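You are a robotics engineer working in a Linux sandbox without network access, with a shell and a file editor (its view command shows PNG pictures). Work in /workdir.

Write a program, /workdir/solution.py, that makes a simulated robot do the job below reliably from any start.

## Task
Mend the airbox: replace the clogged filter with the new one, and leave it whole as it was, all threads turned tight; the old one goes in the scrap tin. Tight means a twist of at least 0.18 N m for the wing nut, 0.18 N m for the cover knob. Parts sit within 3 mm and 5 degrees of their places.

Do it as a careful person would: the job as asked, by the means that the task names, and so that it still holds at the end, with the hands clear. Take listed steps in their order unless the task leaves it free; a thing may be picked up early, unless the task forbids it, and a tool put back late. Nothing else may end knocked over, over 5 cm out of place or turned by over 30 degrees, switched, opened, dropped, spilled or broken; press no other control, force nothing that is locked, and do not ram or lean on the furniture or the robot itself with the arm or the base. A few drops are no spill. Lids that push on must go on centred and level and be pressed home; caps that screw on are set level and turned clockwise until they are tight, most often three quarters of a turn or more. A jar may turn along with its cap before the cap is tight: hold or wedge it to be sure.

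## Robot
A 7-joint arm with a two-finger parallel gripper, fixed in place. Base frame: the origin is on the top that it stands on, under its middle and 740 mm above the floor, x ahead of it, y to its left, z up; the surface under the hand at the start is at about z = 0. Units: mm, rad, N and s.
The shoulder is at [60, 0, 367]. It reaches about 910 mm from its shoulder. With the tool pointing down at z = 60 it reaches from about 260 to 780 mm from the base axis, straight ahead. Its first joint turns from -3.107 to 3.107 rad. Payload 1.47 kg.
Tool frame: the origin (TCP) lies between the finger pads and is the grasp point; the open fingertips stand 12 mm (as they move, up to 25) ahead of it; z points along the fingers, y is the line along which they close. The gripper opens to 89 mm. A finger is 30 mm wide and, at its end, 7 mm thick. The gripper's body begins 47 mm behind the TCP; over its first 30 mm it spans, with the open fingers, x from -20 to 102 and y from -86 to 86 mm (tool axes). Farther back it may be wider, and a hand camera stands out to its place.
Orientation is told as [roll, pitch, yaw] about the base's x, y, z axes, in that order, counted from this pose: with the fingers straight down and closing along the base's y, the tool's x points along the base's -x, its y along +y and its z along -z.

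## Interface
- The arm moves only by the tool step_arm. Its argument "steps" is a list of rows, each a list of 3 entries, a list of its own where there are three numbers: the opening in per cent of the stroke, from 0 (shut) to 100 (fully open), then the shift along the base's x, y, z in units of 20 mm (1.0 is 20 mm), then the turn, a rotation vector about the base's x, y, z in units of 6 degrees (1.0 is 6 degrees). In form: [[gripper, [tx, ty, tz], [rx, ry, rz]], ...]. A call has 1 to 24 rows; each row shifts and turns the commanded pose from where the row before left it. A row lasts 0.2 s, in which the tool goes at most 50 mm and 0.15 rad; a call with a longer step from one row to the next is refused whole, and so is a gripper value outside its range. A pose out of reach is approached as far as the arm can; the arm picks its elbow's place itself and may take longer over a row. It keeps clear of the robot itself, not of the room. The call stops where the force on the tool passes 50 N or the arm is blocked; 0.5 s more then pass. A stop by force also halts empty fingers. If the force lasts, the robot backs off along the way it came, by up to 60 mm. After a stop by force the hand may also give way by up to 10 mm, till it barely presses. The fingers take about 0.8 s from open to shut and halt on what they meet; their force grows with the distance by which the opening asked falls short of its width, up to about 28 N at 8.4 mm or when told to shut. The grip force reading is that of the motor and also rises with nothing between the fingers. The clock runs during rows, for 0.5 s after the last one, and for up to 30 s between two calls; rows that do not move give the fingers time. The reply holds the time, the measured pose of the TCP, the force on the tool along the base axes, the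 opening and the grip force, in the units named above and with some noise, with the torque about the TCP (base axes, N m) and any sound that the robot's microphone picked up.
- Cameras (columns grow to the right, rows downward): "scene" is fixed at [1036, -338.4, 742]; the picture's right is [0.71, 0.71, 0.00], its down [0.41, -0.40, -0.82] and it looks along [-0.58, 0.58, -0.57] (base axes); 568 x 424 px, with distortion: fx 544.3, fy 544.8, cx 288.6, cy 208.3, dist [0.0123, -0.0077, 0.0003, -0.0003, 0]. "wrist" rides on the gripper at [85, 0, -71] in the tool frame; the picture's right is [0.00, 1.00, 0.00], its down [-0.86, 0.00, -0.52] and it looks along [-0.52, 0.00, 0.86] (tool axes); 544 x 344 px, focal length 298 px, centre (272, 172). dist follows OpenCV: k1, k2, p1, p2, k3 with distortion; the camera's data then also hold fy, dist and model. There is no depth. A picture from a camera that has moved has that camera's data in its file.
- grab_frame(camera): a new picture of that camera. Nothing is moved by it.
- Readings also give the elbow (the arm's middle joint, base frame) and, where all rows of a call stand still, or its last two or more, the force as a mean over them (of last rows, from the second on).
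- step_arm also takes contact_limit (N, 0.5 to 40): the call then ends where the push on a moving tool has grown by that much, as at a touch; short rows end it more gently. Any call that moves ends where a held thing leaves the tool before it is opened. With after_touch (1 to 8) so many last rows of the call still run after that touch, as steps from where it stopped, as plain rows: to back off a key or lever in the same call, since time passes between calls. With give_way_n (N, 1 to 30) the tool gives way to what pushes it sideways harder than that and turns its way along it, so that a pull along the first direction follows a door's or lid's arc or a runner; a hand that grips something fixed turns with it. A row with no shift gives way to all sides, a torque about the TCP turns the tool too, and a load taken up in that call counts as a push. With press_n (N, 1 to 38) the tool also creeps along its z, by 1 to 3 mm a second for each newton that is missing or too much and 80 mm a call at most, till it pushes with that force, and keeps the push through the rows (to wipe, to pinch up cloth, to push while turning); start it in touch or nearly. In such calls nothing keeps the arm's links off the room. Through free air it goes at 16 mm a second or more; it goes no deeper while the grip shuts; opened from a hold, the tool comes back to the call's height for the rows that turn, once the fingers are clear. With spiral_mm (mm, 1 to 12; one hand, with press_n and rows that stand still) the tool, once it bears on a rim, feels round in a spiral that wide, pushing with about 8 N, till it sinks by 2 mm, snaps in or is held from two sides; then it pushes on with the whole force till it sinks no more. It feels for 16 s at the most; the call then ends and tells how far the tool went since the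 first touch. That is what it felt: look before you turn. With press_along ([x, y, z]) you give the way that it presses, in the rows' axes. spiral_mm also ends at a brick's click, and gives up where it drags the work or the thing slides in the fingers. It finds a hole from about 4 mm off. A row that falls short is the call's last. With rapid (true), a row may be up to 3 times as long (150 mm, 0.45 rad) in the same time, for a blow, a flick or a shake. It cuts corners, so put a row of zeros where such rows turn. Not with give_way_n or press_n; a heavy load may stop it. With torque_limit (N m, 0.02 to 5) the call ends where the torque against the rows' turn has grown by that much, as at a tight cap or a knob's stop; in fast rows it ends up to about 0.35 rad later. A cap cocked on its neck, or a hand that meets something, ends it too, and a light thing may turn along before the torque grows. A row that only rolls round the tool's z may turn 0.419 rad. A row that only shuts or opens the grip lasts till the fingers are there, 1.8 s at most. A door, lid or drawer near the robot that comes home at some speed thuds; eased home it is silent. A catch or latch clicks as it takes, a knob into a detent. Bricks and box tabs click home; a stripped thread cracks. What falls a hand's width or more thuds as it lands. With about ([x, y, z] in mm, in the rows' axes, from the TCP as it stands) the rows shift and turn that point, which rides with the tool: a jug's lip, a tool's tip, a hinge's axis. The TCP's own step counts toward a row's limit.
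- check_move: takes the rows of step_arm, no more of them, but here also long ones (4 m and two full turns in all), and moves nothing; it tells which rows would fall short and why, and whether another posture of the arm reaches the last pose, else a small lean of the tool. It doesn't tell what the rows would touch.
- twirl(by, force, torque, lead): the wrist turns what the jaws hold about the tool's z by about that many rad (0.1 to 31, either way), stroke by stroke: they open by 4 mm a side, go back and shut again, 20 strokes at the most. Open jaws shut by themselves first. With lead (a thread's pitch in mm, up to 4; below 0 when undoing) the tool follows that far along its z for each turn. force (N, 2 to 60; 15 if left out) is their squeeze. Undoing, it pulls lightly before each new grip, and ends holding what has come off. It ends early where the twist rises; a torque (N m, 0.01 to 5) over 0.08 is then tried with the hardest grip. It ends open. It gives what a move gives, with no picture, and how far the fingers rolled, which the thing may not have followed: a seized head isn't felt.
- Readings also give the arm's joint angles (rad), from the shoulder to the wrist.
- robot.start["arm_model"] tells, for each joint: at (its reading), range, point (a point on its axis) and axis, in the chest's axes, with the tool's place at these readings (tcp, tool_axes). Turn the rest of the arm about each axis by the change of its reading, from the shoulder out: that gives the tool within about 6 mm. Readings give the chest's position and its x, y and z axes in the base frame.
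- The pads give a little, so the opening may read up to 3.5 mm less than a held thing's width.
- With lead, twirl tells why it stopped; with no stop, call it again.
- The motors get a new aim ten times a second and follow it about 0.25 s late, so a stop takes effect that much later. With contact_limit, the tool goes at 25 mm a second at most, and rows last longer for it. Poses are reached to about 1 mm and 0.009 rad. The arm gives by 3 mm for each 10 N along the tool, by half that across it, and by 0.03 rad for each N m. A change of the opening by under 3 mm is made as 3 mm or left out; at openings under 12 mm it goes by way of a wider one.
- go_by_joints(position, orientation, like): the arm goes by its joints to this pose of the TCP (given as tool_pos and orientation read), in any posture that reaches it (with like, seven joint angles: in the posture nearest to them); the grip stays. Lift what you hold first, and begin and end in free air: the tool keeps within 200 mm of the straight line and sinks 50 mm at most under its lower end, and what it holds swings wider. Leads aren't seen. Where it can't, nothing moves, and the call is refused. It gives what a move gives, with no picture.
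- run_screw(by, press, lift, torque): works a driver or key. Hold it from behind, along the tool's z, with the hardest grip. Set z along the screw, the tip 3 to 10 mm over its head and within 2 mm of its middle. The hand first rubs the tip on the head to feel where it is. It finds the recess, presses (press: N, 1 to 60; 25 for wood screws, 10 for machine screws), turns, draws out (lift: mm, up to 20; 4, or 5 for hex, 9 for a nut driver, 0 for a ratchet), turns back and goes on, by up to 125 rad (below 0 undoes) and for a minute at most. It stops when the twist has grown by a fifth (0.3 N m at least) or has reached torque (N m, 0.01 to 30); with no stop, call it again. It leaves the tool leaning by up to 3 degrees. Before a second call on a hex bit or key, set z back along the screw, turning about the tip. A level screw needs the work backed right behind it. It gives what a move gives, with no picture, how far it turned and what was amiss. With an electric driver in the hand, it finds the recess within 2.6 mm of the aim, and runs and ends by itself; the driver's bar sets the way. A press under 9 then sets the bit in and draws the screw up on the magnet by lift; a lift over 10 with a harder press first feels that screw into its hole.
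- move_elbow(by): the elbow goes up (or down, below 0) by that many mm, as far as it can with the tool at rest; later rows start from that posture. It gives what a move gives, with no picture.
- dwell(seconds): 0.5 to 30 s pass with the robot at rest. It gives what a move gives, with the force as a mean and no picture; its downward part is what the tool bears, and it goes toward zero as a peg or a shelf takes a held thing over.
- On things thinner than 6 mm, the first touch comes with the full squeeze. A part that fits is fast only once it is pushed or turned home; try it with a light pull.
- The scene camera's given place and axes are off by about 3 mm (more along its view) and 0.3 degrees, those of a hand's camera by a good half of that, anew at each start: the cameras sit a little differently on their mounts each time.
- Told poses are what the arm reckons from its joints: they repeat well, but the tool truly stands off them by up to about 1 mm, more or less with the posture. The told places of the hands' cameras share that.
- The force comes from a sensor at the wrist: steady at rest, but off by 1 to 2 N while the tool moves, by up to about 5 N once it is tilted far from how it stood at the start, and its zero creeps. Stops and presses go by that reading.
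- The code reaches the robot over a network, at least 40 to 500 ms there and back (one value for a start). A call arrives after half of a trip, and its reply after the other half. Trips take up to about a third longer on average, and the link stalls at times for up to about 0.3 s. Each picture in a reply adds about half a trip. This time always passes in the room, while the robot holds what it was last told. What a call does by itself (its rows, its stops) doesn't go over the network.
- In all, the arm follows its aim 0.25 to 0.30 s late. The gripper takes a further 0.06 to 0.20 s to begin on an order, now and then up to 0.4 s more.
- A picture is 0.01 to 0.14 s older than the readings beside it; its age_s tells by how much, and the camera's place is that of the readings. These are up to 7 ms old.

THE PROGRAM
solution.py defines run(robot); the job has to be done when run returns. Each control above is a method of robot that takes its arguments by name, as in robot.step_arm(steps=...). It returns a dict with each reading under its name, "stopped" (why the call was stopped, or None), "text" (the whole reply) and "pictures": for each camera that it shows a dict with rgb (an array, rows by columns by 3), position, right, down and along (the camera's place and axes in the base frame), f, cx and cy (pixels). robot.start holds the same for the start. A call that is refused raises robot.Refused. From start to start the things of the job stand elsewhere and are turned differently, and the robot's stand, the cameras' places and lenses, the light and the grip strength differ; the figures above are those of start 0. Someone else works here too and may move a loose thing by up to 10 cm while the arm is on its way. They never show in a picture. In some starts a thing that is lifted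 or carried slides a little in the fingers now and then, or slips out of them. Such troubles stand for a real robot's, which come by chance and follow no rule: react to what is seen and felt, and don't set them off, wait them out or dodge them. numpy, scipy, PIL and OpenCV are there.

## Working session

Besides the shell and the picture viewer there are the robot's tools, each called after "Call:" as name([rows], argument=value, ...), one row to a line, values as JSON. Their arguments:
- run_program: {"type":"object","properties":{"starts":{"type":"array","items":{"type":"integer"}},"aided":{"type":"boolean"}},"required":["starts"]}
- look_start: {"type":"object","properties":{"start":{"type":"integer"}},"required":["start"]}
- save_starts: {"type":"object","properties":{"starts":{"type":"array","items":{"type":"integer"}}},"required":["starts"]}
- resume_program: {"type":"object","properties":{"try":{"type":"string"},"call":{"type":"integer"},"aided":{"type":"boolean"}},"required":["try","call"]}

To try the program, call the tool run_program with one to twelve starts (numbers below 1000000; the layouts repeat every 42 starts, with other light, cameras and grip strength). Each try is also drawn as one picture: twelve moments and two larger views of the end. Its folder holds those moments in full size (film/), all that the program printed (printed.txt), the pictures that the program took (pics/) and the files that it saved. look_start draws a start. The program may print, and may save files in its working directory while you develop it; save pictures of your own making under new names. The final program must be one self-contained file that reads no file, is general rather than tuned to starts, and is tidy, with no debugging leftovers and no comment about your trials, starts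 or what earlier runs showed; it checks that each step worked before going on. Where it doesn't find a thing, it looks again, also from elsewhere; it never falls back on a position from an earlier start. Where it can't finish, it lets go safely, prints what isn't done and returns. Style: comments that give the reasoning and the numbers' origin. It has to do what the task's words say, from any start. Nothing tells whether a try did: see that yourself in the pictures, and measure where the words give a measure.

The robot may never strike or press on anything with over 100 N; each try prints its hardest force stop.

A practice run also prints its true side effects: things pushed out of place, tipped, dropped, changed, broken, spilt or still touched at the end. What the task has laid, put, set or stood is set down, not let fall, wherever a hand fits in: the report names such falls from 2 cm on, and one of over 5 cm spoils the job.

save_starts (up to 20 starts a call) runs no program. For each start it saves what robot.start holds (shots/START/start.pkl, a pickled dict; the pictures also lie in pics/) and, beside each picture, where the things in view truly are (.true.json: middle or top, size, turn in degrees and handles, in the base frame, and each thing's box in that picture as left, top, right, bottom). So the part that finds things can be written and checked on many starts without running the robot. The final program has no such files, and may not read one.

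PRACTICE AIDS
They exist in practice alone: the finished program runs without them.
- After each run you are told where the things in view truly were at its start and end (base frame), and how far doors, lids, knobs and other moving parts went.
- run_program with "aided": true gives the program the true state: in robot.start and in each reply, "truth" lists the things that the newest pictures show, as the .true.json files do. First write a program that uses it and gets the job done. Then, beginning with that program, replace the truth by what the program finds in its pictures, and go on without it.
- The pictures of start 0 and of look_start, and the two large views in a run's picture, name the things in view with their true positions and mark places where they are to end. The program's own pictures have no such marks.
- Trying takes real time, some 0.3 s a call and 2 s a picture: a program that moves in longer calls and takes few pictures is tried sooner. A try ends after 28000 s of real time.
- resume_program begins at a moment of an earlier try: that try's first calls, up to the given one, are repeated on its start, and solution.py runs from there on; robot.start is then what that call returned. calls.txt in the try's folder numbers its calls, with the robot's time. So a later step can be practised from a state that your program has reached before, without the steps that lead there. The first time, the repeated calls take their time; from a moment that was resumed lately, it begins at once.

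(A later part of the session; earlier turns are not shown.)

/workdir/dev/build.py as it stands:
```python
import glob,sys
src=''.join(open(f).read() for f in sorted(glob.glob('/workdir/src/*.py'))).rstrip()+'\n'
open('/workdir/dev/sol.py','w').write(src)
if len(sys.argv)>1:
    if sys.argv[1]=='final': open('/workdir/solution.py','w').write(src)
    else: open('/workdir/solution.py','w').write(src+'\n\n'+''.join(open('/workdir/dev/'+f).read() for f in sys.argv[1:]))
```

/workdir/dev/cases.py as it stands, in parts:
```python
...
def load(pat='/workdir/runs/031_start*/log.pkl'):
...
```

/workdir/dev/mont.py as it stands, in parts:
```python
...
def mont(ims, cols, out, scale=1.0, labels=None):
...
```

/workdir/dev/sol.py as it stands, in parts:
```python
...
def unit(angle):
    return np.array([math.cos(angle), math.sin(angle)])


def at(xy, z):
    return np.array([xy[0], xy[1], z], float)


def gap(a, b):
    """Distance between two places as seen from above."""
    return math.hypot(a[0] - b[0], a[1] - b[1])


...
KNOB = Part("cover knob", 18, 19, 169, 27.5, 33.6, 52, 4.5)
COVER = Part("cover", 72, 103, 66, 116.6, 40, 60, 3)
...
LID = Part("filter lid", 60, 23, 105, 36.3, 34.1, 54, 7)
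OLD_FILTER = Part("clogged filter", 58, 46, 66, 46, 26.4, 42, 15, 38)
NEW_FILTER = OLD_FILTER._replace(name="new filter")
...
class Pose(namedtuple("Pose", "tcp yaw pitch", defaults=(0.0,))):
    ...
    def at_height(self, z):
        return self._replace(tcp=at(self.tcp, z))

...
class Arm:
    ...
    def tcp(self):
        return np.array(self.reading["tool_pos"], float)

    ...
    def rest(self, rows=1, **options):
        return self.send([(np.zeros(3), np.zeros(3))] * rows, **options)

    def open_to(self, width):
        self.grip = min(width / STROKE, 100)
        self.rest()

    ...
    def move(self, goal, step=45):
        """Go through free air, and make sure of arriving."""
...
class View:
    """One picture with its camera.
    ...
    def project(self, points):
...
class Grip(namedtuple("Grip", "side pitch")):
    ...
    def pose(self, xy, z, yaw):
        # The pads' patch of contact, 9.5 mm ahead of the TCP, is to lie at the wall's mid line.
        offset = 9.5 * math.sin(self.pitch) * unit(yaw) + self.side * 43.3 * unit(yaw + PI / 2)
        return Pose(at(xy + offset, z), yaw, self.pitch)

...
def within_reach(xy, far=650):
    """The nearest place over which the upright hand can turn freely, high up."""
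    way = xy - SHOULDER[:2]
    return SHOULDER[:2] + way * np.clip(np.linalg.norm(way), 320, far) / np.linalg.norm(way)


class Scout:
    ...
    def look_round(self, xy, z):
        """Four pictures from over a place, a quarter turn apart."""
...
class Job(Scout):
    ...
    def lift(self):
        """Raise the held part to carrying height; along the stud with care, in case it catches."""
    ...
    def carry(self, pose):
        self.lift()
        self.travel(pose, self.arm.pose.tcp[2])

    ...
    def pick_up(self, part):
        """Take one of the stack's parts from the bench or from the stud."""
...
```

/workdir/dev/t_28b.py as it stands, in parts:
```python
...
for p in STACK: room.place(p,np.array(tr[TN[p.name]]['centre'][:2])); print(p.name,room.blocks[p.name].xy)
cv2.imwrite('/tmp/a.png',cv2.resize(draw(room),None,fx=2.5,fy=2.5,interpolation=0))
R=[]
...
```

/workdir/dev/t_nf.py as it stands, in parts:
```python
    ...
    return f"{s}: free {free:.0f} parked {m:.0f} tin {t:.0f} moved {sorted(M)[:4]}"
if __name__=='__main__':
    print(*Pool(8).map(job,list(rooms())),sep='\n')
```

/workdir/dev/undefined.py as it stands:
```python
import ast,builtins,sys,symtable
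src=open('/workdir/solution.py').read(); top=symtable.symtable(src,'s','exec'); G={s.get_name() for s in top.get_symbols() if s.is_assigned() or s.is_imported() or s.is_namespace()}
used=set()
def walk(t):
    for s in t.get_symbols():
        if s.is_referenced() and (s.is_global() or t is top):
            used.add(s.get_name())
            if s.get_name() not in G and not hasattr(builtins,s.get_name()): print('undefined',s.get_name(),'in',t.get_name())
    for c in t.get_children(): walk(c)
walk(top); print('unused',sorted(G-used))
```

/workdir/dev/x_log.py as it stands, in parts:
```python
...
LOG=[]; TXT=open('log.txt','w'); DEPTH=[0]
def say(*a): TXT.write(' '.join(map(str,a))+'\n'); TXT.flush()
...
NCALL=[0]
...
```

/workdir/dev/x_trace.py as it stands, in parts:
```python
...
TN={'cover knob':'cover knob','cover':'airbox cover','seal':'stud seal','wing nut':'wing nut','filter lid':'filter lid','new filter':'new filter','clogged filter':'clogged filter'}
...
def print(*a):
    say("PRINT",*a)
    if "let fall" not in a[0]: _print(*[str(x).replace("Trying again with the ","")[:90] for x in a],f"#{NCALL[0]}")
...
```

View /workdir/runs/038_start96/film.png

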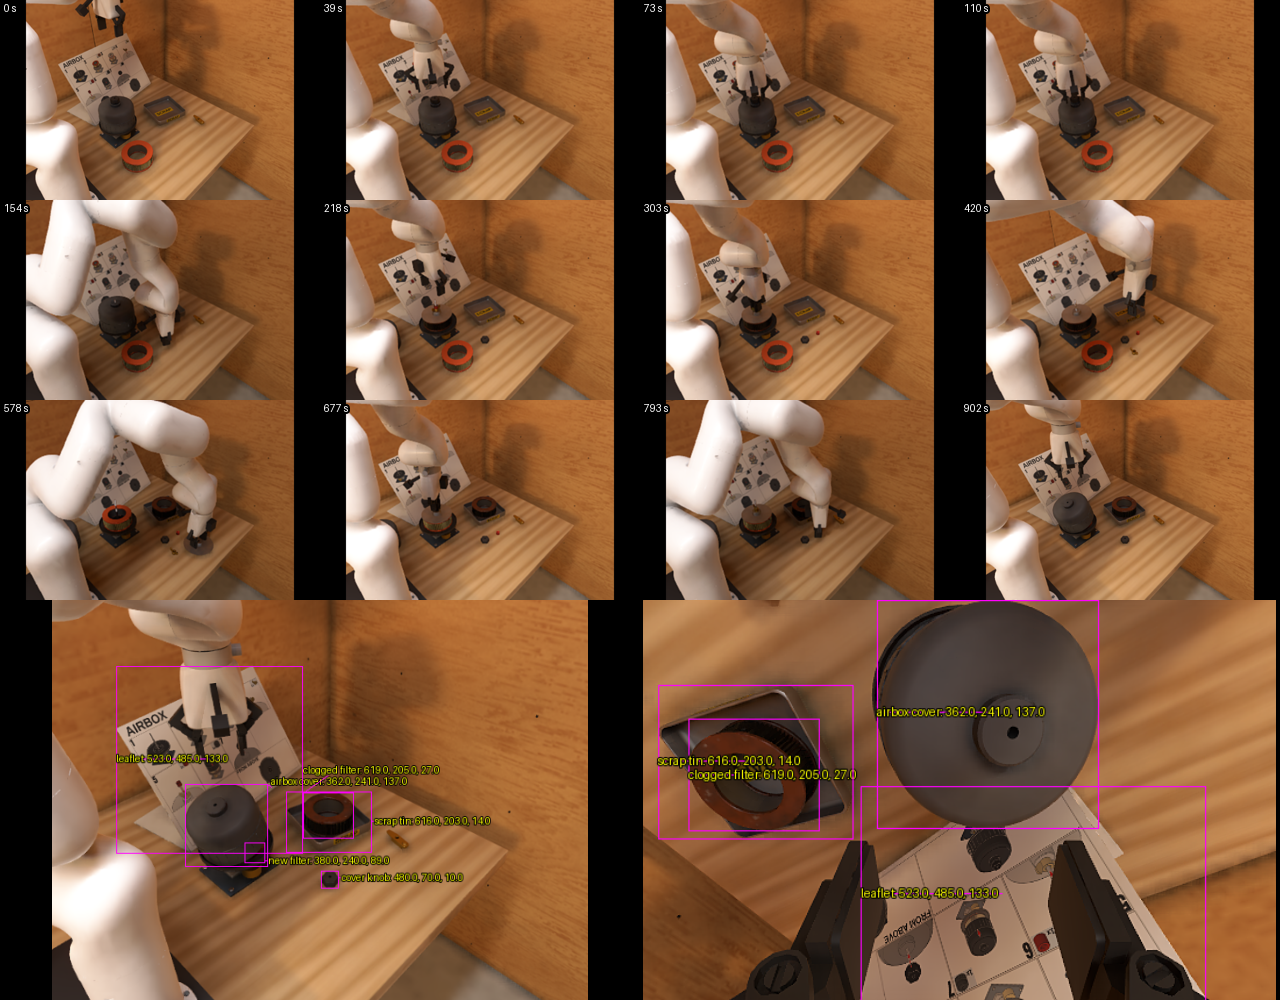

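View /workdir/runs/038_start99/film.png

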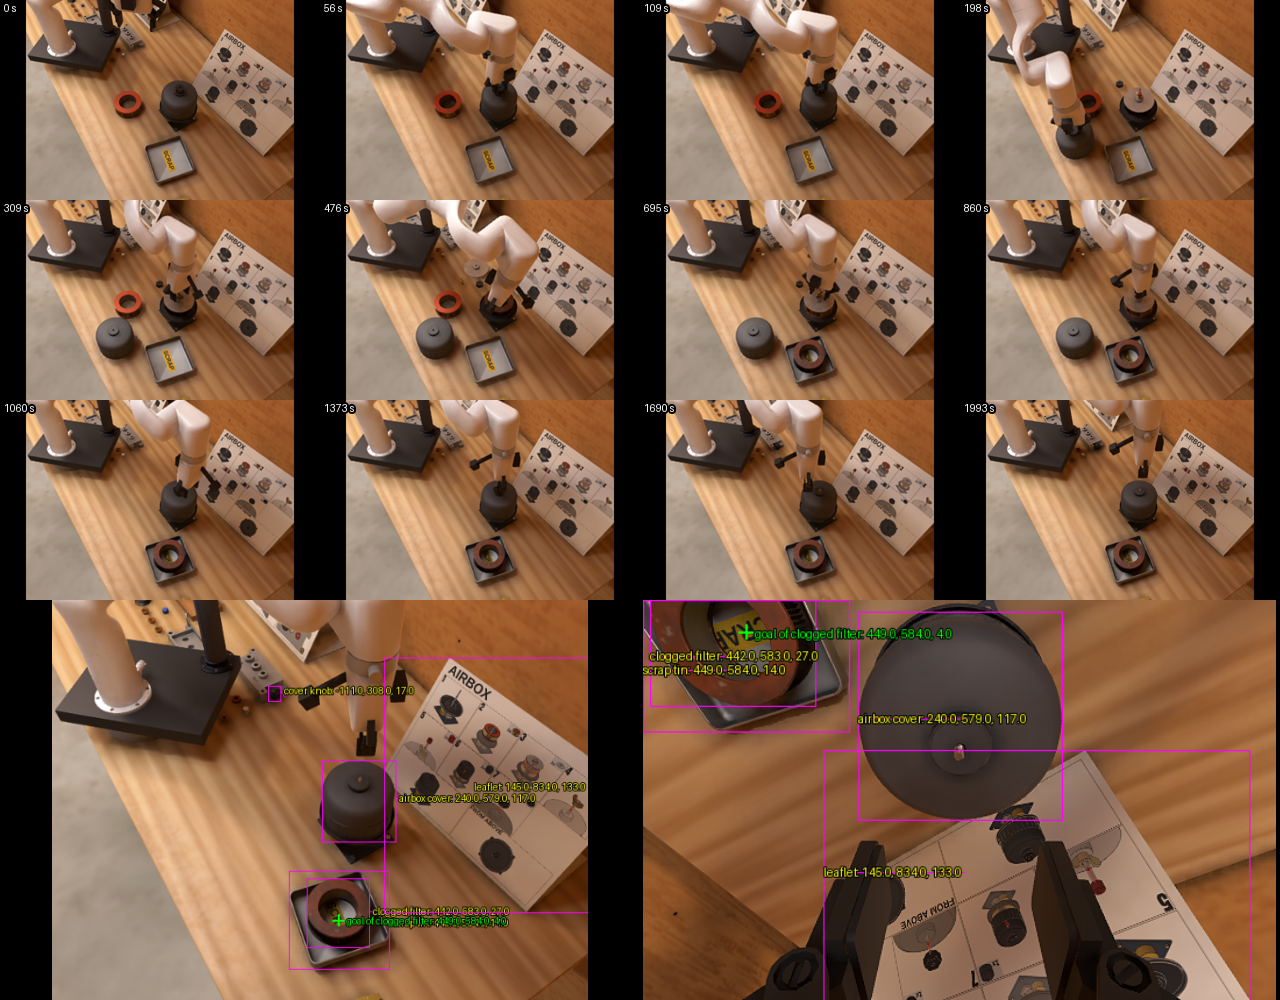

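```bash
cd /workdir && cp solution.py dev/fallback_038.py && python3 dev/build.py x_log.py x_trace.py && python3 dev/undefined.py; cat dev/lg.py
```

```text
unused ['STK']
import sys,re
# lg.py run start a b : compact log of calls a..b  (-q joints, -o orientation, -s skip calls)
run,s,a,b=sys.argv[1:5]; on=False
for l in open(f'/workdir/runs/{int(run):03d}_start{s}/log.txt').read().split('\n'):
    m=re.match(r'\s+#(\d+)',l)
    if m:
        on=int(a)<=int(m[1])<=int(b)
        if '-s' in sys.argv: continue
    if not on or not re.match(r'\s*(#|>|PIC|=|PRINT|DROP)',l): continue
    if '-q' not in sys.argv: l=re.sub(r' q:\[[^]]*\]','',l)
    l=re.sub(r' (posit|orien|like)=\[[^]]*\],?|(orient|like)=\[[^]]*\],?','',l); l=re.sub(r'positi=\[[^]]*\],?','',l)
    if '-t' not in sys.argv: l=re.sub(r' T:\[[^,]*,[^,]*,([^]]*)\]',r' T\1',l)
    l=re.sub(r' mF:\[[^]]*\]| g:[\d.]+','',l) if '-t' not in sys.argv else l
    l=l.replace('-0.0,','0,').replace('[0.0,','[0,').replace(',0.0,',',0,').replace(',-0.0]',',0]').replace(',0.0]',',0]').replace(' step','').replace(' d[0,0,0]','').replace(' r[0,0,0]','')
    l=re.sub(r'o:\[[^,]*,[^,]*,([^]]*)\]',r'o:\1',l) if '-o' not in sys.argv else l
    print(l.strip()[:300])
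```

Call:
run_program(starts=[92,96,99], aided=true)

```text
start 92: the program ran to its end; ended at 1134 s after 684 calls; force stops 0; side effects: none; picture: runs/039_start92/film.png
truly, at the start (base frame, mm): new filter middle [306.0, 186.0, 23.0], turned 4.0 degrees; airbox cover middle [480.0, 240.0, 117.0], turned 0.0 degrees; cover knob middle [480.0, 240.0, 178.0], turned 0.0 degrees; air scrap top [653.0, 231.0, 4.0], turned -9.0 degrees; leaflet middle [545.0, 445.0, 133.0], turned 4.0 degrees
truly, at the end (base frame, mm): airbox cover middle [479.0, 240.0, 117.0], turned 1.0 degrees; cover knob middle [480.0, 240.0, 178.0], turned 60.0 degrees; clogged filter middle [652.0, 228.0, 27.0], turned 1.0 degrees; air scrap top [653.0, 231.0, 4.0], turned -9.0 degrees; leaflet middle [545.0, 445.0, 133.0], turned 4.0 degrees; scrap tin middle [653.0, 231.0, 14.0], turned -9.0 degrees
seal: it slipped out of the fingers. #128
The airbox is mended, and the clogged filter is in the tin. #682

start 96: the program ran to its end; ended at 888 s after 594 calls; force stops 0; side effects: air clogged was dropped, not set down; picture: runs/039_start96/film.png
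truly, at the start (base frame, mm): new filter middle [341.0, 79.0, 23.0], turned -121.0 degrees; airbox cover middle [380.0, 240.0, 117.0], turned 0.0 degrees; cover knob middle [380.0, 240.0, 178.0], turned 0.0 degrees; air scrap top [616.0, 203.0, 4.0], turned -14.0 degrees; leaflet middle [523.0, 485.0, 133.0], turned 10.0 degrees
truly, at the end (base frame, mm): new filter middle [341.0, 79.0, 23.0], turned -121.0 degrees; filter lid middle [561.0, -34.0, 12.0], turned 4.0 degrees; stud seal middle [549.0, 60.0, 6.0], turned 14.0 degrees; airbox cover middle [180.0, 349.0, 51.0], turned 0.0 degrees; wing nut middle [412.0, 39.0, 10.0], turned 28.0 degrees; cover knob middle [480.0, 70.0, 10.0], turned -150.0 degrees; clogged filter middle [448.0, 1.0, 57.0], turned -10.0 degrees; air scrap top [616.0, 203.0, 4.0], turned -14.0 degrees; scrap tin middle [616.0, 203.0, 14.0], turned -14.0 degrees; rocker arm middle [680.0, 48.0, 7.0], turned -12.0 degrees
clogged filter: the clogged filter cannot be set down. #265
clogged filter: it slipped out of the fingers. #273
clogged filter: the clogged filter was not found. #376
clogged filter: the clogged filter was missed. #392
clogged filter: the clogged filter has been moved. #414
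clogged filter: something is in the hand's way. #464
clogged filter: something is in the hand's way. #515
Giving up: the clogged filter was not found. Not done: put the clogged filter in the tin,  #592

start 99: the program ran to its end; ended at 1055 s after 561 calls; force stops 0; side effects: none; picture: runs/039_start99/film.png
truly, at the start (base frame, mm): new filter middle [248.0, 366.0, 23.0], turned 88.0 degrees; airbox cover middle [241.0, 580.0, 117.0], turned 45.0 degrees; cover knob middle [241.0, 580.0, 178.0], turned 45.0 degrees; air scrap top [449.0, 584.0, 4.0], turned 32.0 degrees
truly, at the end (base frame, mm): airbox cover middle [241.0, 580.0, 117.0], turned 0.0 degrees; cover knob middle [241.0, 580.0, 178.0], turned 134.0 degrees; clogged filter middle [443.0, 582.0, 27.0], turned 29.0 degrees; air scrap top [449.0, 584.0, 4.0], turned 32.0 degrees; leaflet middle [145.0, 834.0, 133.0], turned 50.0 degrees; scrap tin middle [449.0, 584.0, 14.0], turned 32.0 degrees
The airbox is mended, and the clogged filter is in the tin. #560
```

```bash
cd /workdir; python3 dev/lg.py 39 96 238 285 -o | cut -c1-260
```

```text
#238 411 n14 g61 d[0,0,-66.8] contac=4 p:[378.8,240.7,172.6] o:[-0.003,0.004,-0.785] F:[0.5,-0.1,0] T0.0 w:52.8
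#239 412 n1 g61 d[-0.1,-0.3,0]  p:[378.9,240.8,172.9] o:[-0.002,0.004,-0.785] F:[0.4,-0.2,0] T0.0 w:52.8
#240 414 n7 g61 d[0,0,-31.9] contac=4 p:[378.9,240.4,140.7] o:[-0.002,0.004,-0.785] F:[0.4,-0.1,-0.4] T0.01 w:52.8
#241 415 n1 g0  p:[378.9,240.4,140.8] o:[-0.002,0.002,-0.785] T0.0 w:32.8
>> park #241
#242 420 n19 g0 d[0,0,92.5] contac=15 p:[379.2,240.1,233.7] o:[-0.002,0.004,-0.785] F:[0.1,0,-1.4] T0.02 w:32.8
#243 423 n12 g0 d[180.1,-280.1,0]  p:[559.1,-39.0,232.7] o:[-0.003,-0.002,-0.786] F:[0.1,-0.3,-1.0] T0.02 w:32.8
>>> set_down #243
#244 425 n5 g0 d[0,-0.2,-144.2]  p:[559.5,-39.3,89.8] o:[0.004,0,-0.786] F:[0.2,-0.2,-1.1] T0.01 w:32.8
#245 427 n10 g0 d[0,0,-45.1] contac=4 p:[559.1,-39.1,44.3] o:[0.002,0.002,-0.786] F:[0,-0.4,-1.2] T0.02 w:32.8
#246 430 n18 g0 d[0,0,-26.0] contac=3 p:[559.4,-39.4,36.2] o:[0.002,0.002,-0.786] F:[0,-0.2,0.1] T0.02 w:32.8 stopped in row 9:TOUCH
#247 431 n1 g61  p:[559.3,-39.4,36.2] o:[0.002,0.002,-0.786] T0.02 w:54.5
#248 433 n2 g61 d[0,0,35.0]  p:[558.8,-39.2,71.5] o:[0.002,0,-0.786] F:[0.4,0,-0.3] T0.01 w:54.5
> scrap clogged filter #248
#249 435 n4 g61 d[0,0,168.7]  p:[558.7,-39.1,238.6] o:[0.002,0.002,-0.786] F:[0.3,-0.4,-0.6] T0.01 w:54.5
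#250 438 n7 g61 d[20.8,279.1,0.4]  p:[580.1,240.2,240.8] o:[0.002,0.002,-0.786] F:[0.4,-0.2,-0.3] T0.01 w:54.5
#251 439 n1 g100  p:[580.1,240.2,240.9] o:[0.002,0.002,-0.786] T0.01 w:88.8
#252 440 n1 g100  p:[580.1,240.2,240.9] o:[0.002,0.002,-0.786] T0.01 w:88.8
PIC 13 scrap/search_tin/viewpoints/look_at new filter:[341, 79, 23]y-121t0 filter lid:[560, -40, 12]y0t0 stud seal:[549, 60, 6]y14t0 airbox cover:[180, 349, 51]y0t0 wing nut:[459, 1, 10]y88t0 cover knob:[480, 70, 10]y-150t0
= find_tin (0.84, [615.1529150443387, 204.37217205390058])
#254 444 n8 g100 d[-239.2,-20.0,-0.2] r[0.48,0.31,-0.41]  p:[340.5,220.0,240.6] o:[0.004,0.574,-1.199] F:[-0.4,-0.2,-0.4] T0.01 w:88.8
#255 445 n1 g47  p:[341.2,219.9,240.4] o:[-0.002,0.581,-1.201] T0.03 w:41.6
#256 450 n20 g47 d[0,0,-96.2] contac=4 p:[340.8,220.0,144.3] o:[-0.002,0.581,-1.201] F:[-0.3,0,-0.2] T0.03 w:41.6
#257 451 n1 g47 d[0.1,-0.1,0]  p:[340.7,219.8,144.4] o:[-0.002,0.581,-1.201] F:[-0.2,0.2,0] T0.03 w:41.6
#258 453 n7 g47 d[0,0,-32.1] contac=4 p:[341.0,220.1,112.1] o:[-0.002,0.581,-1.202] F:[-0.3,0.1,0.2] T0.03 w:41.6
#259 454 n1 g0  p:[341.0,220.1,112.4] o:[-0.005,0.581,-1.203] T0.03 w:28.4
#260 460 n24 g0 d[0,0,117.3] contac=15 p:[341.6,219.4,230.2] o:[-0.002,0.581,-1.203] F:[-0.2,0,-1.2] T0.03 w:21.6
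#261 462 n7 g0 d[0,0,34.2] contac=15 p:[341.0,219.3,264.4] o:[-0.004,0.581,-1.203] F:[-0.4,0,-1.5] T0.02 w:21.6
#262 465 n9 g0 d[240.7,-34.2,0]  p:[581.8,185.0,264.3] o:[-0.005,0.581,-1.203] F:[-0.2,-0.1,-1.3] T0.02 w:21.6
>> set_down #262
#263 466 n5 g0 d[-0.1,0.2,-140.7]  p:[581.7,185.4,123.8] o:[-0.001,0.581,-1.203] F:[-0.4,0.1,-0.9] T0.01 w:21.6
#264 470 n14 g0 d[0,0,-65.2] contac=4 p:[582.1,185.7,75.2] o:[0.007,0.583,-1.196] F:[-0.3,0.2,0.3] T0.01 w:21.6 stopped in row 13:TOUCH
#265 472 n6 g0 d[0,0,164.8]  p:[581.5,185.4,240.8] o:[0.002,0.576,-1.199] F:[-0.7,-0.5,-1.0] T-0.03 w:21.6
PRINT Trying again with the clogged filter: the clogged filter cannot be set down.
> park #265
#266 473 n1 g0 d[0,0,23.3]  p:[581.1,185.2,263.8] o:[0,0.579,-1.199] F:[-0.4,-0.3,-0.5] T0.0 w:21.6
#267 475 n8 g0 d[-34.8,-65.3,0] r[0,0,-0.94]  p:[546.3,119.3,264.2] o:[-0.002,0.58,-2.147] F:[0.2,-0.2,-0.7] T0.04 w:21.6
#268 478 n8 g0 d[-34.7,-65.1,-0.2] r[0,0,-0.94]  p:[513.0,55.3,263.6] o:[0.002,0.579,-3.086] F:[0.5,-0.7,-0.5] T0.06 w:21.6
#269 479 go_b   p:[513.0,55.7,263.5] o:[0,0.579,-3.086] F:[0.6,-0.5,-0.3] T0.05 w:21.6
#270 480 go_b   p:[513.1,55.7,263.2] o:[0,0.579,-3.086] F:[0.5,-0.3,-0.3] T0.02 w:21.6
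#271 481 go_b   p:[513.1,55.7,263.2] o:[0,0.579,-3.086] F:[0.6,-0.4,-0.2] T0.04 w:21.6
#272 482 go_b   p:[513.2,55.6,263.0] o:[0,0.579,-3.086] F:[0.7,-0.7,-0.2] T0.07 w:21.6
#273 482 go_b   p:[513.2,55.6,263.1] o:[0,0.579,-3.086] F:[0.7,-0.6,-0.3] T0.06 w:21.6
PRINT Trying again with the clogged filter: it slipped out of the fingers.
> after_slip clogged filter #273
#274 486 n1 g47  p:[493.8,19.4,262.8] o:[-0.005,0.581,2.686] T-0.01 w:41.6
DROP clogged filter hand [494.0, 20.0, 263.0] fall 217 r 249 -> [448.0, 1.0, 57.0] tilt 90 moved 49 #277
> scrap clogged filter #277
#278 491 n6 g47 d[164.6,159.9,-22.6] r[0.27,0.52,-0.07]  p:[658.6,180.0,239.9] o:[0.004,-0.002,2.616] F:[0.8,-0.5,-0.2] T0.02 w:41.6
#279 492 go_b   p:[658.5,180.2,240.0] o:[0.004,-0.002,2.616] F:[0.1,-0.4,-0.3] T0.03 w:41.6
#280 493 go_b   p:[658.3,180.2,239.8] o:[0.004,-0.002,2.616] F:[0.4,-0.1,-0.3] T0.02 w:41.6
#281 494 go_b   p:[658.4,180.1,240.0] o:[0.004,-0.002,2.616] F:[0.4,-0.3,-0.5] T0.01 w:41.6
#282 495 go_b   p:[658.4,180.1,239.7] o:[0.005,-0.002,2.616] F:[0.1,-0.3,-0.3] T0.01 w:41.6
#283 496 go_b   p:[658.3,180.2,239.9] o:[0.004,-0.002,2.616] F:[0.2,-0.2,-0.3] T0.01 w:41.6
#284 498 n1 g100  p:[658.3,180.1,239.7] o:[0.005,-0.002,2.616] T0.02 w:88.8
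#285 499 n1 g100  p:[658.3,180.1,239.7] o:[0.005,-0.002,2.616] T0.01 w:88.8
PIC 16 scrap/search_tin/viewpoints/look_at new filter:[341, 79, 23]y-121t0 filter lid:[561, -34, 12]y4t0 stud seal:[549, 60, 6]y14t0 airbox cover:[180, 349, 51]y0t0 wing nut:[412, 39, 10]y28t0 cover knob:[480, 70, 10]y-150t0 clogged filter:[448, 1, 57]y-10t90
= find_tin (0.91, [617.1529150443387, 204.37217205390058])
>> sight clogged filter #286
```

View /workdir/runs/039_start96/film.png

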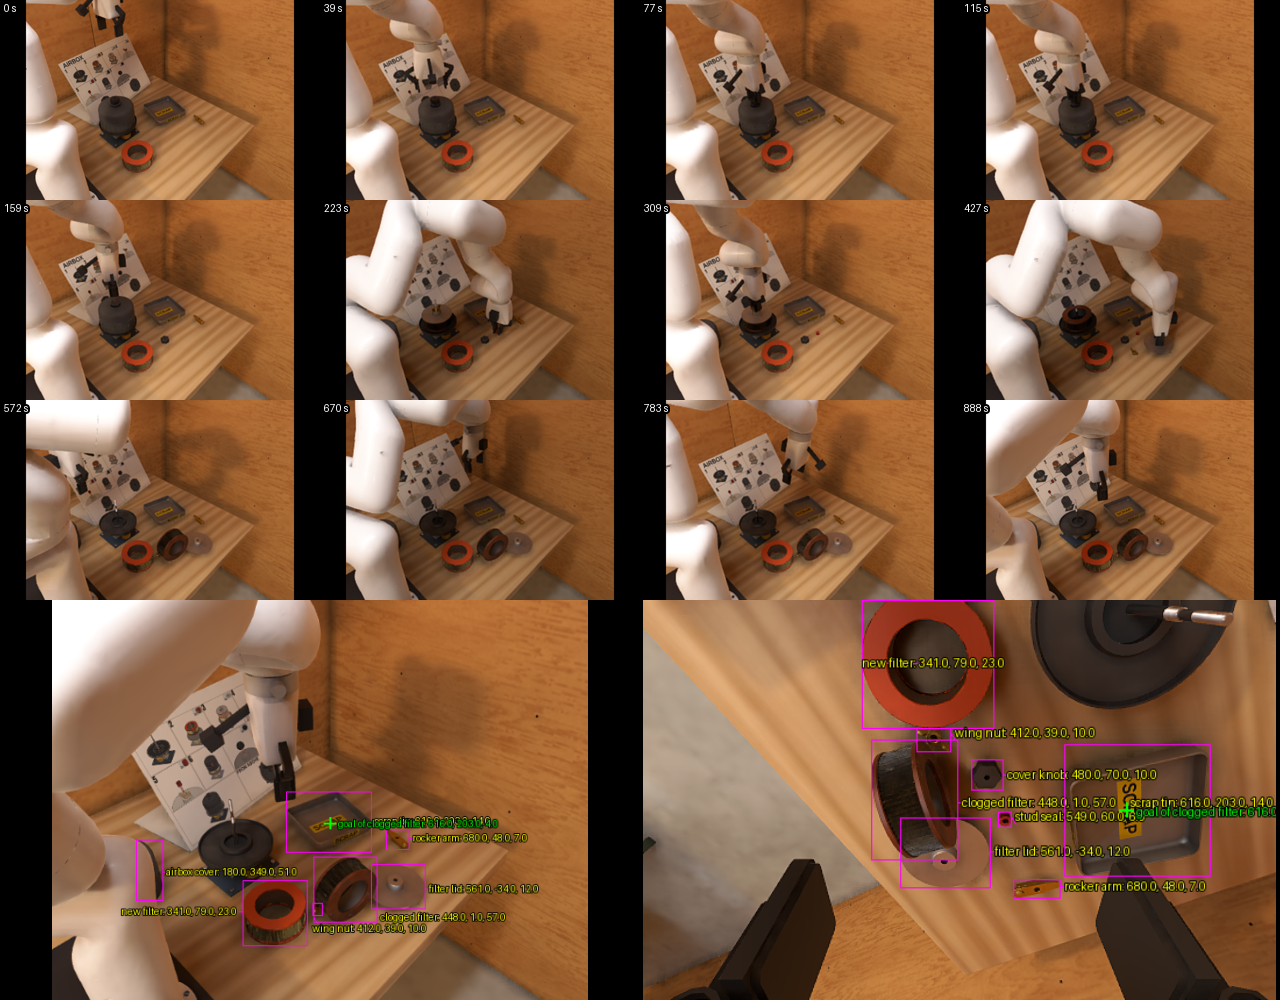

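```bash
cd /workdir
cat > dev/x_drop4.py <<'E'
# ======== development: let the cover fall over the airbox, and log how it lands
import random
def f_cover(self,part):
    arm=self.arm; random.seed(int(self.axis.sum()*1e5))
    for k in range(4):
        self.pick_up(part); self.lift(); r=random.uniform(2,14)+10*k; way=unit(random.uniform(0,7))
        self.carry(arm.pose._replace(tcp=at(self.axis+r*way,arm.pose.tcp[2]))); arm.held=None; arm.open_to(part.opening+10); arm.rest(10)
        arm.move(arm.pose.at_height(330)); arm.open_to(89); n=len(LOG); self.look_round(within_reach(self.axis),300)
        t=[x for e in LOG[n:] for x in e['truth'] if x['name']==TN[part.name]]
        t=t and t[-1]; R=t and round(gap(t['centre'],self.axis))
        _print('FALL',part.name,round(r),'->',t and (R,round(t['centre'][2]),t['tilt']),'pic',n)
        say('FALL',part.name,round(r),'->',t and (R,round(t['centre'][2]),t['tilt']),'pic',n,f'#{NCALL[0]}')
        if not t or R>4 or t['centre'][2]>122: break
def steps(self):
    return [('',self.take_off,KNOB),('',lambda p:f_cover(self,p),COVER)]
Job.steps=steps
E
python3 dev/build.py x_log.py x_trace.py x_drop4.py && python3 dev/undefined.py; grep -h "does not go on" runs/03[467]_start*/log.txt | sort | uniq -c; grep -l "cover does not go on" runs/0[23]*_start*/log.txt
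```

```text
unused ['STK']
      1 PRINT Trying again with the new filter: the new filter does not go on.
runs/027_start11/log.txt
runs/033_start18/log.txt
```

Call:
run_program(starts=[0,1,2,3,4,5,6,7,8,9,10,11], aided=true)

```text
start 0: the program ran to its end; ended at 187 s after 120 calls; force stops 0; side effects: none; picture: runs/040_start0/film.png
truly, at the start (base frame, mm): new filter middle [274.0, 178.0, 23.0], turned -163.0 degrees; airbox cover middle [480.0, 240.0, 117.0], turned 0.0 degrees; cover knob middle [480.0, 240.0, 178.0], turned 0.0 degrees; air scrap top [676.0, 208.0, 4.0], turned -16.0 degrees
truly, at the end (base frame, mm): new filter middle [274.0, 178.0, 23.0], turned -163.0 degrees; filter lid middle [480.0, 240.0, 117.0], turned 0.0 degrees; airbox cover middle [470.0, 248.0, 138.0], turned 2.0 degrees; cover knob middle [449.0, 69.0, 10.0], turned 91.0 degrees; clogged filter middle [480.0, 240.0, 89.0], turned 0.0 degrees; air scrap top [676.0, 208.0, 4.0], turned -16.0 degrees; scrap tin middle [676.0, 208.0, 14.0], turned -16.0 degrees; leaflet middle [686.0, 446.0, 133.0], turned -5.0 degrees
FALL cover 3 -> (13, 138, 19) pic 9
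The airbox is mended, and the clogged filter is in the tin. #119

start 1: the program ran to its end; ended at 200 s after 124 calls; force stops 0; side effects: none; picture: runs/040_start1/film.png
truly, at the start (base frame, mm): new filter middle [144.0, -488.0, 23.0], turned 30.0 degrees; airbox cover middle [290.0, -630.0, 117.0], turned -90.0 degrees; cover knob middle [290.0, -630.0, 178.0], turned -90.0 degrees; air scrap top [200.0, -789.0, 4.0], turned -122.0 degrees
truly, at the end (base frame, mm): new filter middle [144.0, -488.0, 23.0], turned 30.0 degrees; airbox cover middle [294.0, -642.0, 138.0], turned -92.0 degrees; cover knob middle [111.0, -631.0, 10.0], turned 135.0 degrees; air scrap top [200.0, -789.0, 4.0], turned -122.0 degrees; leaflet middle [525.0, -657.0, 133.0], turned -82.0 degrees; scrap tin middle [200.0, -789.0, 14.0], turned -122.0 degrees
FALL cover 4 -> (12, 138, 19) pic 9
The airbox is mended, and the clogged filter is in the tin. #123

start 2: the program ran to its end; ended at 179 s after 121 calls; force stops 0; side effects: none; picture: runs/040_start2/film.png
truly, at the start (base frame, mm): new filter middle [304.0, 142.0, 23.0], turned 132.0 degrees; airbox cover middle [480.0, 240.0, 117.0], turned 0.0 degrees; cover knob middle [480.0, 240.0, 178.0], turned 0.0 degrees; air scrap top [688.0, 250.0, 4.0], turned 11.0 degrees
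truly, at the end (base frame, mm): new filter middle [304.0, 142.0, 23.0], turned 132.0 degrees; airbox cover middle [480.0, 240.0, 143.0], turned 1.0 degrees; cover knob middle [449.0, 69.0, 10.0], turned -174.0 degrees; clogged filter middle [480.0, 240.0, 89.0], turned 0.0 degrees; air scrap top [688.0, 250.0, 4.0], turned 11.0 degrees; leaflet middle [523.0, 471.0, 133.0], turned -5.0 degrees; scrap tin middle [688.0, 250.0, 14.0], turned 11.0 degrees
FALL cover 7 -> (1, 143, 9) pic 9
The airbox is mended, and the clogged filter is in the tin. #120

start 3: the program ran to its end; ended at 192 s after 120 calls; force stops 0; side effects: none; picture: runs/040_start3/film.png
truly, at the start (base frame, mm): new filter middle [325.0, 261.0, 23.0], turned -137.0 degrees; airbox cover middle [480.0, 290.0, 117.0], turned 0.0 degrees; cover knob middle [480.0, 290.0, 178.0], turned 0.0 degrees; air scrap top [715.0, 303.0, 4.0], turned -8.0 degrees
truly, at the end (base frame, mm): new filter middle [325.0, 261.0, 23.0], turned -137.0 degrees; airbox cover middle [495.0, 297.0, 137.0], turned 2.0 degrees; cover knob middle [449.0, 121.0, 10.0], turned 0.0 degrees; clogged filter middle [480.0, 290.0, 89.0], turned 0.0 degrees; air scrap top [715.0, 303.0, 4.0], turned -8.0 degrees; leaflet middle [649.0, 538.0, 133.0], turned -4.0 degrees; scrap tin middle [715.0, 303.0, 14.0], turned -8.0 degrees
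FALL cover 3 -> (17, 137, 18) pic 9
The airbox is mended, and the clogged filter is in the tin. #119

start 4: the program ran to its end; ended at 189 s after 121 calls; force stops 0; side effects: none; picture: runs/040_start4/film.png
truly, at the start (base frame, mm): new filter middle [250.0, 249.0, 23.0], turned 149.0 degrees; airbox cover middle [430.0, 240.0, 117.0], turned 0.0 degrees; cover knob middle [430.0, 240.0, 178.0], turned 0.0 degrees; air scrap top [637.0, 239.0, 4.0], turned -22.0 degrees
truly, at the end (base frame, mm): new filter middle [250.0, 249.0, 23.0], turned 149.0 degrees; airbox cover middle [442.0, 245.0, 138.0], turned -2.0 degrees; cover knob middle [510.0, 71.0, 10.0], turned 136.0 degrees; air scrap top [637.0, 239.0, 4.0], turned -22.0 degrees; leaflet middle [452.0, 472.0, 133.0], turned 1.0 degrees; scrap tin middle [637.0, 239.0, 14.0], turned -22.0 degrees
FALL cover 2 -> (13, 138, 19) pic 9
The airbox is mended, and the clogged filter is in the tin. #120

start 5: the program ran to its end; ended at 478 s after 318 calls; force stops 0; side effects: none; picture: runs/040_start5/film.png
truly, at the start (base frame, mm): new filter middle [275.0, 377.0, 23.0], turned -6.0 degrees; airbox cover middle [430.0, 290.0, 117.0], turned 0.0 degrees; cover knob middle [430.0, 290.0, 178.0], turned 0.0 degrees; air scrap top [530.0, 159.0, 4.0], turned 16.0 degrees; scrap tin middle [530.0, 159.0, 14.0], turned 16.0 degrees
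truly, at the end (base frame, mm): new filter middle [275.0, 377.0, 23.0], turned -6.0 degrees; airbox cover middle [428.0, 275.0, 137.0], turned -3.0 degrees; cover knob middle [600.0, 360.0, 10.0], turned 165.0 degrees; scrap tin middle [530.0, 159.0, 14.0], turned 16.0 degrees; leaflet middle [587.0, 568.0, 133.0], turned 3.0 degrees
cover knob: it slipped out of the fingers. #86
cover knob: it slipped out of the fingers. #187
cover knob: it slipped out of the fingers. #233
FALL cover 12 -> (17, 137, 19) pic 34
The airbox is mended, and the clogged filter is in the tin. #314

start 6: the program ran to its end; ended at 198 s after 120 calls; force stops 0; side effects: none; picture: runs/040_start6/film.png
truly, at the start (base frame, mm): new filter middle [219.0, -344.0, 23.0], turned 175.0 degrees; airbox cover middle [290.0, -530.0, 117.0], turned -90.0 degrees; cover knob middle [290.0, -530.0, 178.0], turned -90.0 degrees; air scrap top [282.0, -784.0, 4.0], turned -68.0 degrees; vent plug middle [258.0, -95.0, 9.0], turned -90.0 degrees; gear cover middle [345.0, 0.0, 23.0], turned -90.0 degrees; oil seal middle [258.0, -40.0, 4.0], turned -90.0 degrees
truly, at the end (base frame, mm): new filter middle [219.0, -344.0, 23.0], turned 175.0 degrees; filter lid middle [290.0, -530.0, 117.0], turned -90.0 degrees; airbox cover middle [260.0, -544.0, 147.0], turned -91.0 degrees; cover knob middle [120.0, -499.0, 10.0], turned -111.0 degrees; clogged filter middle [290.0, -530.0, 89.0], turned -90.0 degrees; air scrap top [282.0, -784.0, 4.0], turned -68.0 degrees; scrap tin middle [282.0, -784.0, 14.0], turned -68.0 degrees; leaflet middle [557.0, -742.0, 133.0], turned -89.0 degrees
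FALL cover 13 -> (34, 147, 24) pic 9
The airbox is mended, and the clogged filter is in the tin. #119

start 7: the program ran to its end; ended at 194 s after 122 calls; force stops 0; side effects: none; picture: runs/040_start7/film.png
truly, at the start (base frame, mm): new filter middle [59.0, 394.0, 23.0], turned 141.0 degrees; airbox cover middle [170.0, 509.0, 117.0], turned 45.0 degrees; cover knob middle [170.0, 509.0, 178.0], turned 45.0 degrees; air scrap top [367.0, 640.0, 4.0], turned 36.0 degrees
truly, at the end (base frame, mm): new filter middle [59.0, 394.0, 23.0], turned 141.0 degrees; filter lid middle [170.0, 509.0, 117.0], turned 45.0 degrees; airbox cover middle [177.0, 496.0, 137.0], turned 44.0 degrees; cover knob middle [391.0, 489.0, 10.0], turned -163.0 degrees; clogged filter middle [170.0, 509.0, 89.0], turned 45.0 degrees; air scrap top [367.0, 640.0, 4.0], turned 36.0 degrees; leaflet middle [49.0, 715.0, 133.0], turned 44.0 degrees; scrap tin middle [367.0, 640.0, 14.0], turned 36.0 degrees
FALL cover 12 -> (14, 137, 19) pic 9
The airbox is mended, and the clogged filter is in the tin. #121

start 8: the program ran to its end; ended at 195 s after 122 calls; force stops 0; side effects: none; picture: runs/040_start8/film.png
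truly, at the start (base frame, mm): new filter middle [306.0, 186.0, 23.0], turned 4.0 degrees; airbox cover middle [480.0, 240.0, 117.0], turned 0.0 degrees; cover knob middle [480.0, 240.0, 178.0], turned 0.0 degrees; air scrap top [653.0, 231.0, 4.0], turned -9.0 degrees
truly, at the end (base frame, mm): new filter middle [306.0, 186.0, 23.0], turned 4.0 degrees; filter lid middle [480.0, 240.0, 117.0], turned 0.0 degrees; airbox cover middle [465.0, 264.0, 142.0], turned 3.0 degrees; cover knob middle [610.0, 90.0, 10.0], turned 150.0 degrees; clogged filter middle [480.0, 240.0, 89.0], turned 0.0 degrees; air scrap top [653.0, 231.0, 4.0], turned -9.0 degrees; leaflet middle [545.0, 445.0, 133.0], turned 4.0 degrees; scrap tin middle [653.0, 231.0, 14.0], turned -9.0 degrees
FALL cover 12 -> (28, 142, 25) pic 9
The airbox is mended, and the clogged filter is in the tin. #121

start 9: the program ran to its end; ended at 171 s after 118 calls; force stops 0; side effects: none; picture: runs/040_start9/film.png
truly, at the start (base frame, mm): new filter middle [262.0, 260.0, 23.0], turned -122.0 degrees; airbox cover middle [430.0, 290.0, 117.0], turned 0.0 degrees; cover knob middle [430.0, 290.0, 178.0], turned 0.0 degrees; air scrap top [664.0, 269.0, 4.0], turned -37.0 degrees
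truly, at the end (base frame, mm): new filter middle [262.0, 260.0, 23.0], turned -122.0 degrees; filter lid middle [430.0, 290.0, 117.0], turned 0.0 degrees; airbox cover middle [422.0, 275.0, 137.0], turned -6.0 degrees; cover knob middle [440.0, 111.0, 10.0], turned -164.0 degrees; clogged filter middle [430.0, 290.0, 89.0], turned 0.0 degrees; air scrap top [664.0, 269.0, 4.0], turned -37.0 degrees; leaflet middle [513.0, 571.0, 133.0], turned -2.0 degrees; scrap tin middle [664.0, 269.0, 14.0], turned -37.0 degrees
FALL cover 5 -> (18, 137, 18) pic 9
The airbox is mended, and the clogged filter is in the tin. #117

start 10: the program ran to its end; ended at 199 s after 118 calls; force stops 0; side effects: none; picture: runs/040_start10/film.png
truly, at the start (base frame, mm): new filter middle [28.0, 355.0, 23.0], turned -115.0 degrees; airbox cover middle [99.0, 509.0, 117.0], turned 45.0 degrees; cover knob middle [99.0, 509.0, 178.0], turned 45.0 degrees; air scrap top [277.0, 637.0, 4.0], turned 44.0 degrees; leaflet middle [44.0, 808.0, 133.0], turned 47.0 degrees
truly, at the end (base frame, mm): new filter middle [28.0, 355.0, 23.0], turned -115.0 degrees; filter lid middle [99.0, 509.0, 117.0], turned 45.0 degrees; stud seal middle [99.0, 509.0, 146.0], turned 45.0 degrees; airbox cover middle [-379.0, 508.0, 69.0], turned -155.0 degrees; wing nut middle [99.0, 509.0, 138.0], turned 45.0 degrees; cover knob middle [220.0, 379.0, 10.0], turned 15.0 degrees; clogged filter middle [99.0, 509.0, 89.0], turned 45.0 degrees; air scrap top [277.0, 637.0, 4.0], turned 44.0 degrees; scrap tin middle [277.0, 637.0, 14.0], turned 44.0 degrees; leaflet middle [41.0, 812.0, 133.0], turned 45.0 degrees
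FALL cover 6 -> (479, 69, 91) pic 9
The airbox is mended, and the clogged filter is in the tin. #117

start 11: the program ran to its end; ended at 213 s after 121 calls; force stops 0; side effects: none; picture: runs/040_start11/film.png
truly, at the start (base frame, mm): new filter middle [198.0, 247.0, 23.0], turned 12.0 degrees; airbox cover middle [380.0, 240.0, 117.0], turned 0.0 degrees; cover knob middle [380.0, 240.0, 178.0], turned 0.0 degrees; air scrap top [600.0, 207.0, 4.0], turned 17.0 degrees
truly, at the end (base frame, mm): new filter middle [198.0, 247.0, 23.0], turned 12.0 degrees; filter lid middle [380.0, 240.0, 117.0], turned 0.0 degrees; airbox cover middle [333.0, 260.0, 140.0], turned 2.0 degrees; cover knob middle [460.0, 70.0, 10.0], turned 136.0 degrees; clogged filter middle [380.0, 240.0, 89.0], turned 0.0 degrees; air scrap top [600.0, 207.0, 4.0], turned 17.0 degrees; scrap tin middle [600.0, 207.0, 14.0], turned 17.0 degrees; leaflet middle [588.0, 491.0, 133.0], turned -5.0 degrees
FALL cover 14 -> (50, 140, 35) pic 9
The airbox is mended, and the clogged filter is in the tin. #120
```

```bash
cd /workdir
cat > dev/t_tip.py <<'E'
import pickle,re,glob,os,numpy as np,cv2
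from sol import *
TN={'filter lid':'filter lid','new filter':'new filter','clogged filter':'clogged filter','cover':'airbox cover'}
PARTS={p.name:p for p in (LID,NEW_FILTER,OLD_FILTER,COVER)}
def cases():
    if not os.path.exists('/tmp/tip.pkl'):
        C=[]
        for f in sorted(glob.glob('/workdir/runs/035_start*/log.txt')+glob.glob('/workdir/runs/040_start*/log.txt')):
            L=pickle.load(open(f.replace('.txt','.pkl'),'rb'))
            for m in re.finditer(r'^FALL (.*?) \d+ -> \((\d+), (-?\d+), (\d+)\) pic (\d+)',open(f).read(),re.M):
                n=int(m[5]); E=L[n:n+4]; t=[x for e in E for x in e['truth'] if x['name']==TN[m[1]]][-1]
                if int(m[3])>0: C.append((re.search(r'(\d\d)_start(\d+)',f).expand(r'\1_\2'),m[1],t,E))
        L=pickle.load(open('/workdir/runs/034_start49/log.pkl','rb')); E=L[20:24]
        C.append(('34_49','new filter',[x for x in E[0]['truth'] if x['name']=='new filter'][0],E))
        L=pickle.load(open('/workdir/runs/039_start96/log.pkl','rb')); E=L[18:22]
        C.append(('39_96','clogged filter',[x for e in E for x in e['truth'] if x['name']=='clogged filter'][0],E))
        pickle.dump(C,open('/tmp/tip.pkl','wb'))
    for s,n,t,E in pickle.load(open('/tmp/tip.pkl','rb')):
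        yield s,PARTS[n],t,[View(e['pic'],e['mount'],(e['tcp'],e['axes'],e['width']),e['wood']) for e in E],E[0]['axis']
if __name__=='__main__':
    from mont import mont
    ims=[];lab=[]
    for s,p,t,V,axis in cases():
        if p is not COVER: continue
        c=np.array(t['centre']); uv=[np.array(v.project(c)) for v in V]; i=np.argmin([np.linalg.norm(x-[272,130]) for x in uv])
        im=cv2.getRectSubPix(V[i].rgb.astype(np.uint8),(260,240),tuple(map(float,uv[i])))[:,:,::-1]; ims.append(im); lab.append(f"{s} {p.name[:3]} {t['tilt']} z{c[2]:.0f}")
    mont(ims,6,'/tmp/a.png',1,lab); print(t)
E
rm -f /tmp/tip.pkl; grep "PIC 1[6-9]\|PIC 2[0-3]" runs/039_start96/log.txt | cut -c1-70; cd dev && python3 t_tip.py
```

```text
   PIC 16 scrap/search_tin/viewpoints/look_at new filter:[341, 79, 23]
   PIC 17 pick_up_filter/sight/search_part/viewpoints/look_at new filt
   PIC 18 pick_up_filter/sight/search_part/viewpoints/look_round new f
   PIC 19 pick_up_filter/sight/search_part/viewpoints/look_round new f
   PIC 20 pick_up_filter/sight/search_part/viewpoints/look_round new f
   PIC 21 pick_up_filter/sight/search_part/viewpoints/look_round new f
   PIC 22 pick_up_filter/sight/search_part/viewpoints/look_round new f
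   PIC 23 pick_up_filter/sight/search_part/viewpoints/look_round new f
{'name': 'clogged filter', 'centre': [448.0, 1.0, 57.0], 'size': [116.0, 116.0, 46.0], 'yaw': -10.0, 'tilt': 90, 'foot_top_z': [-11.0, 125.0]}
```

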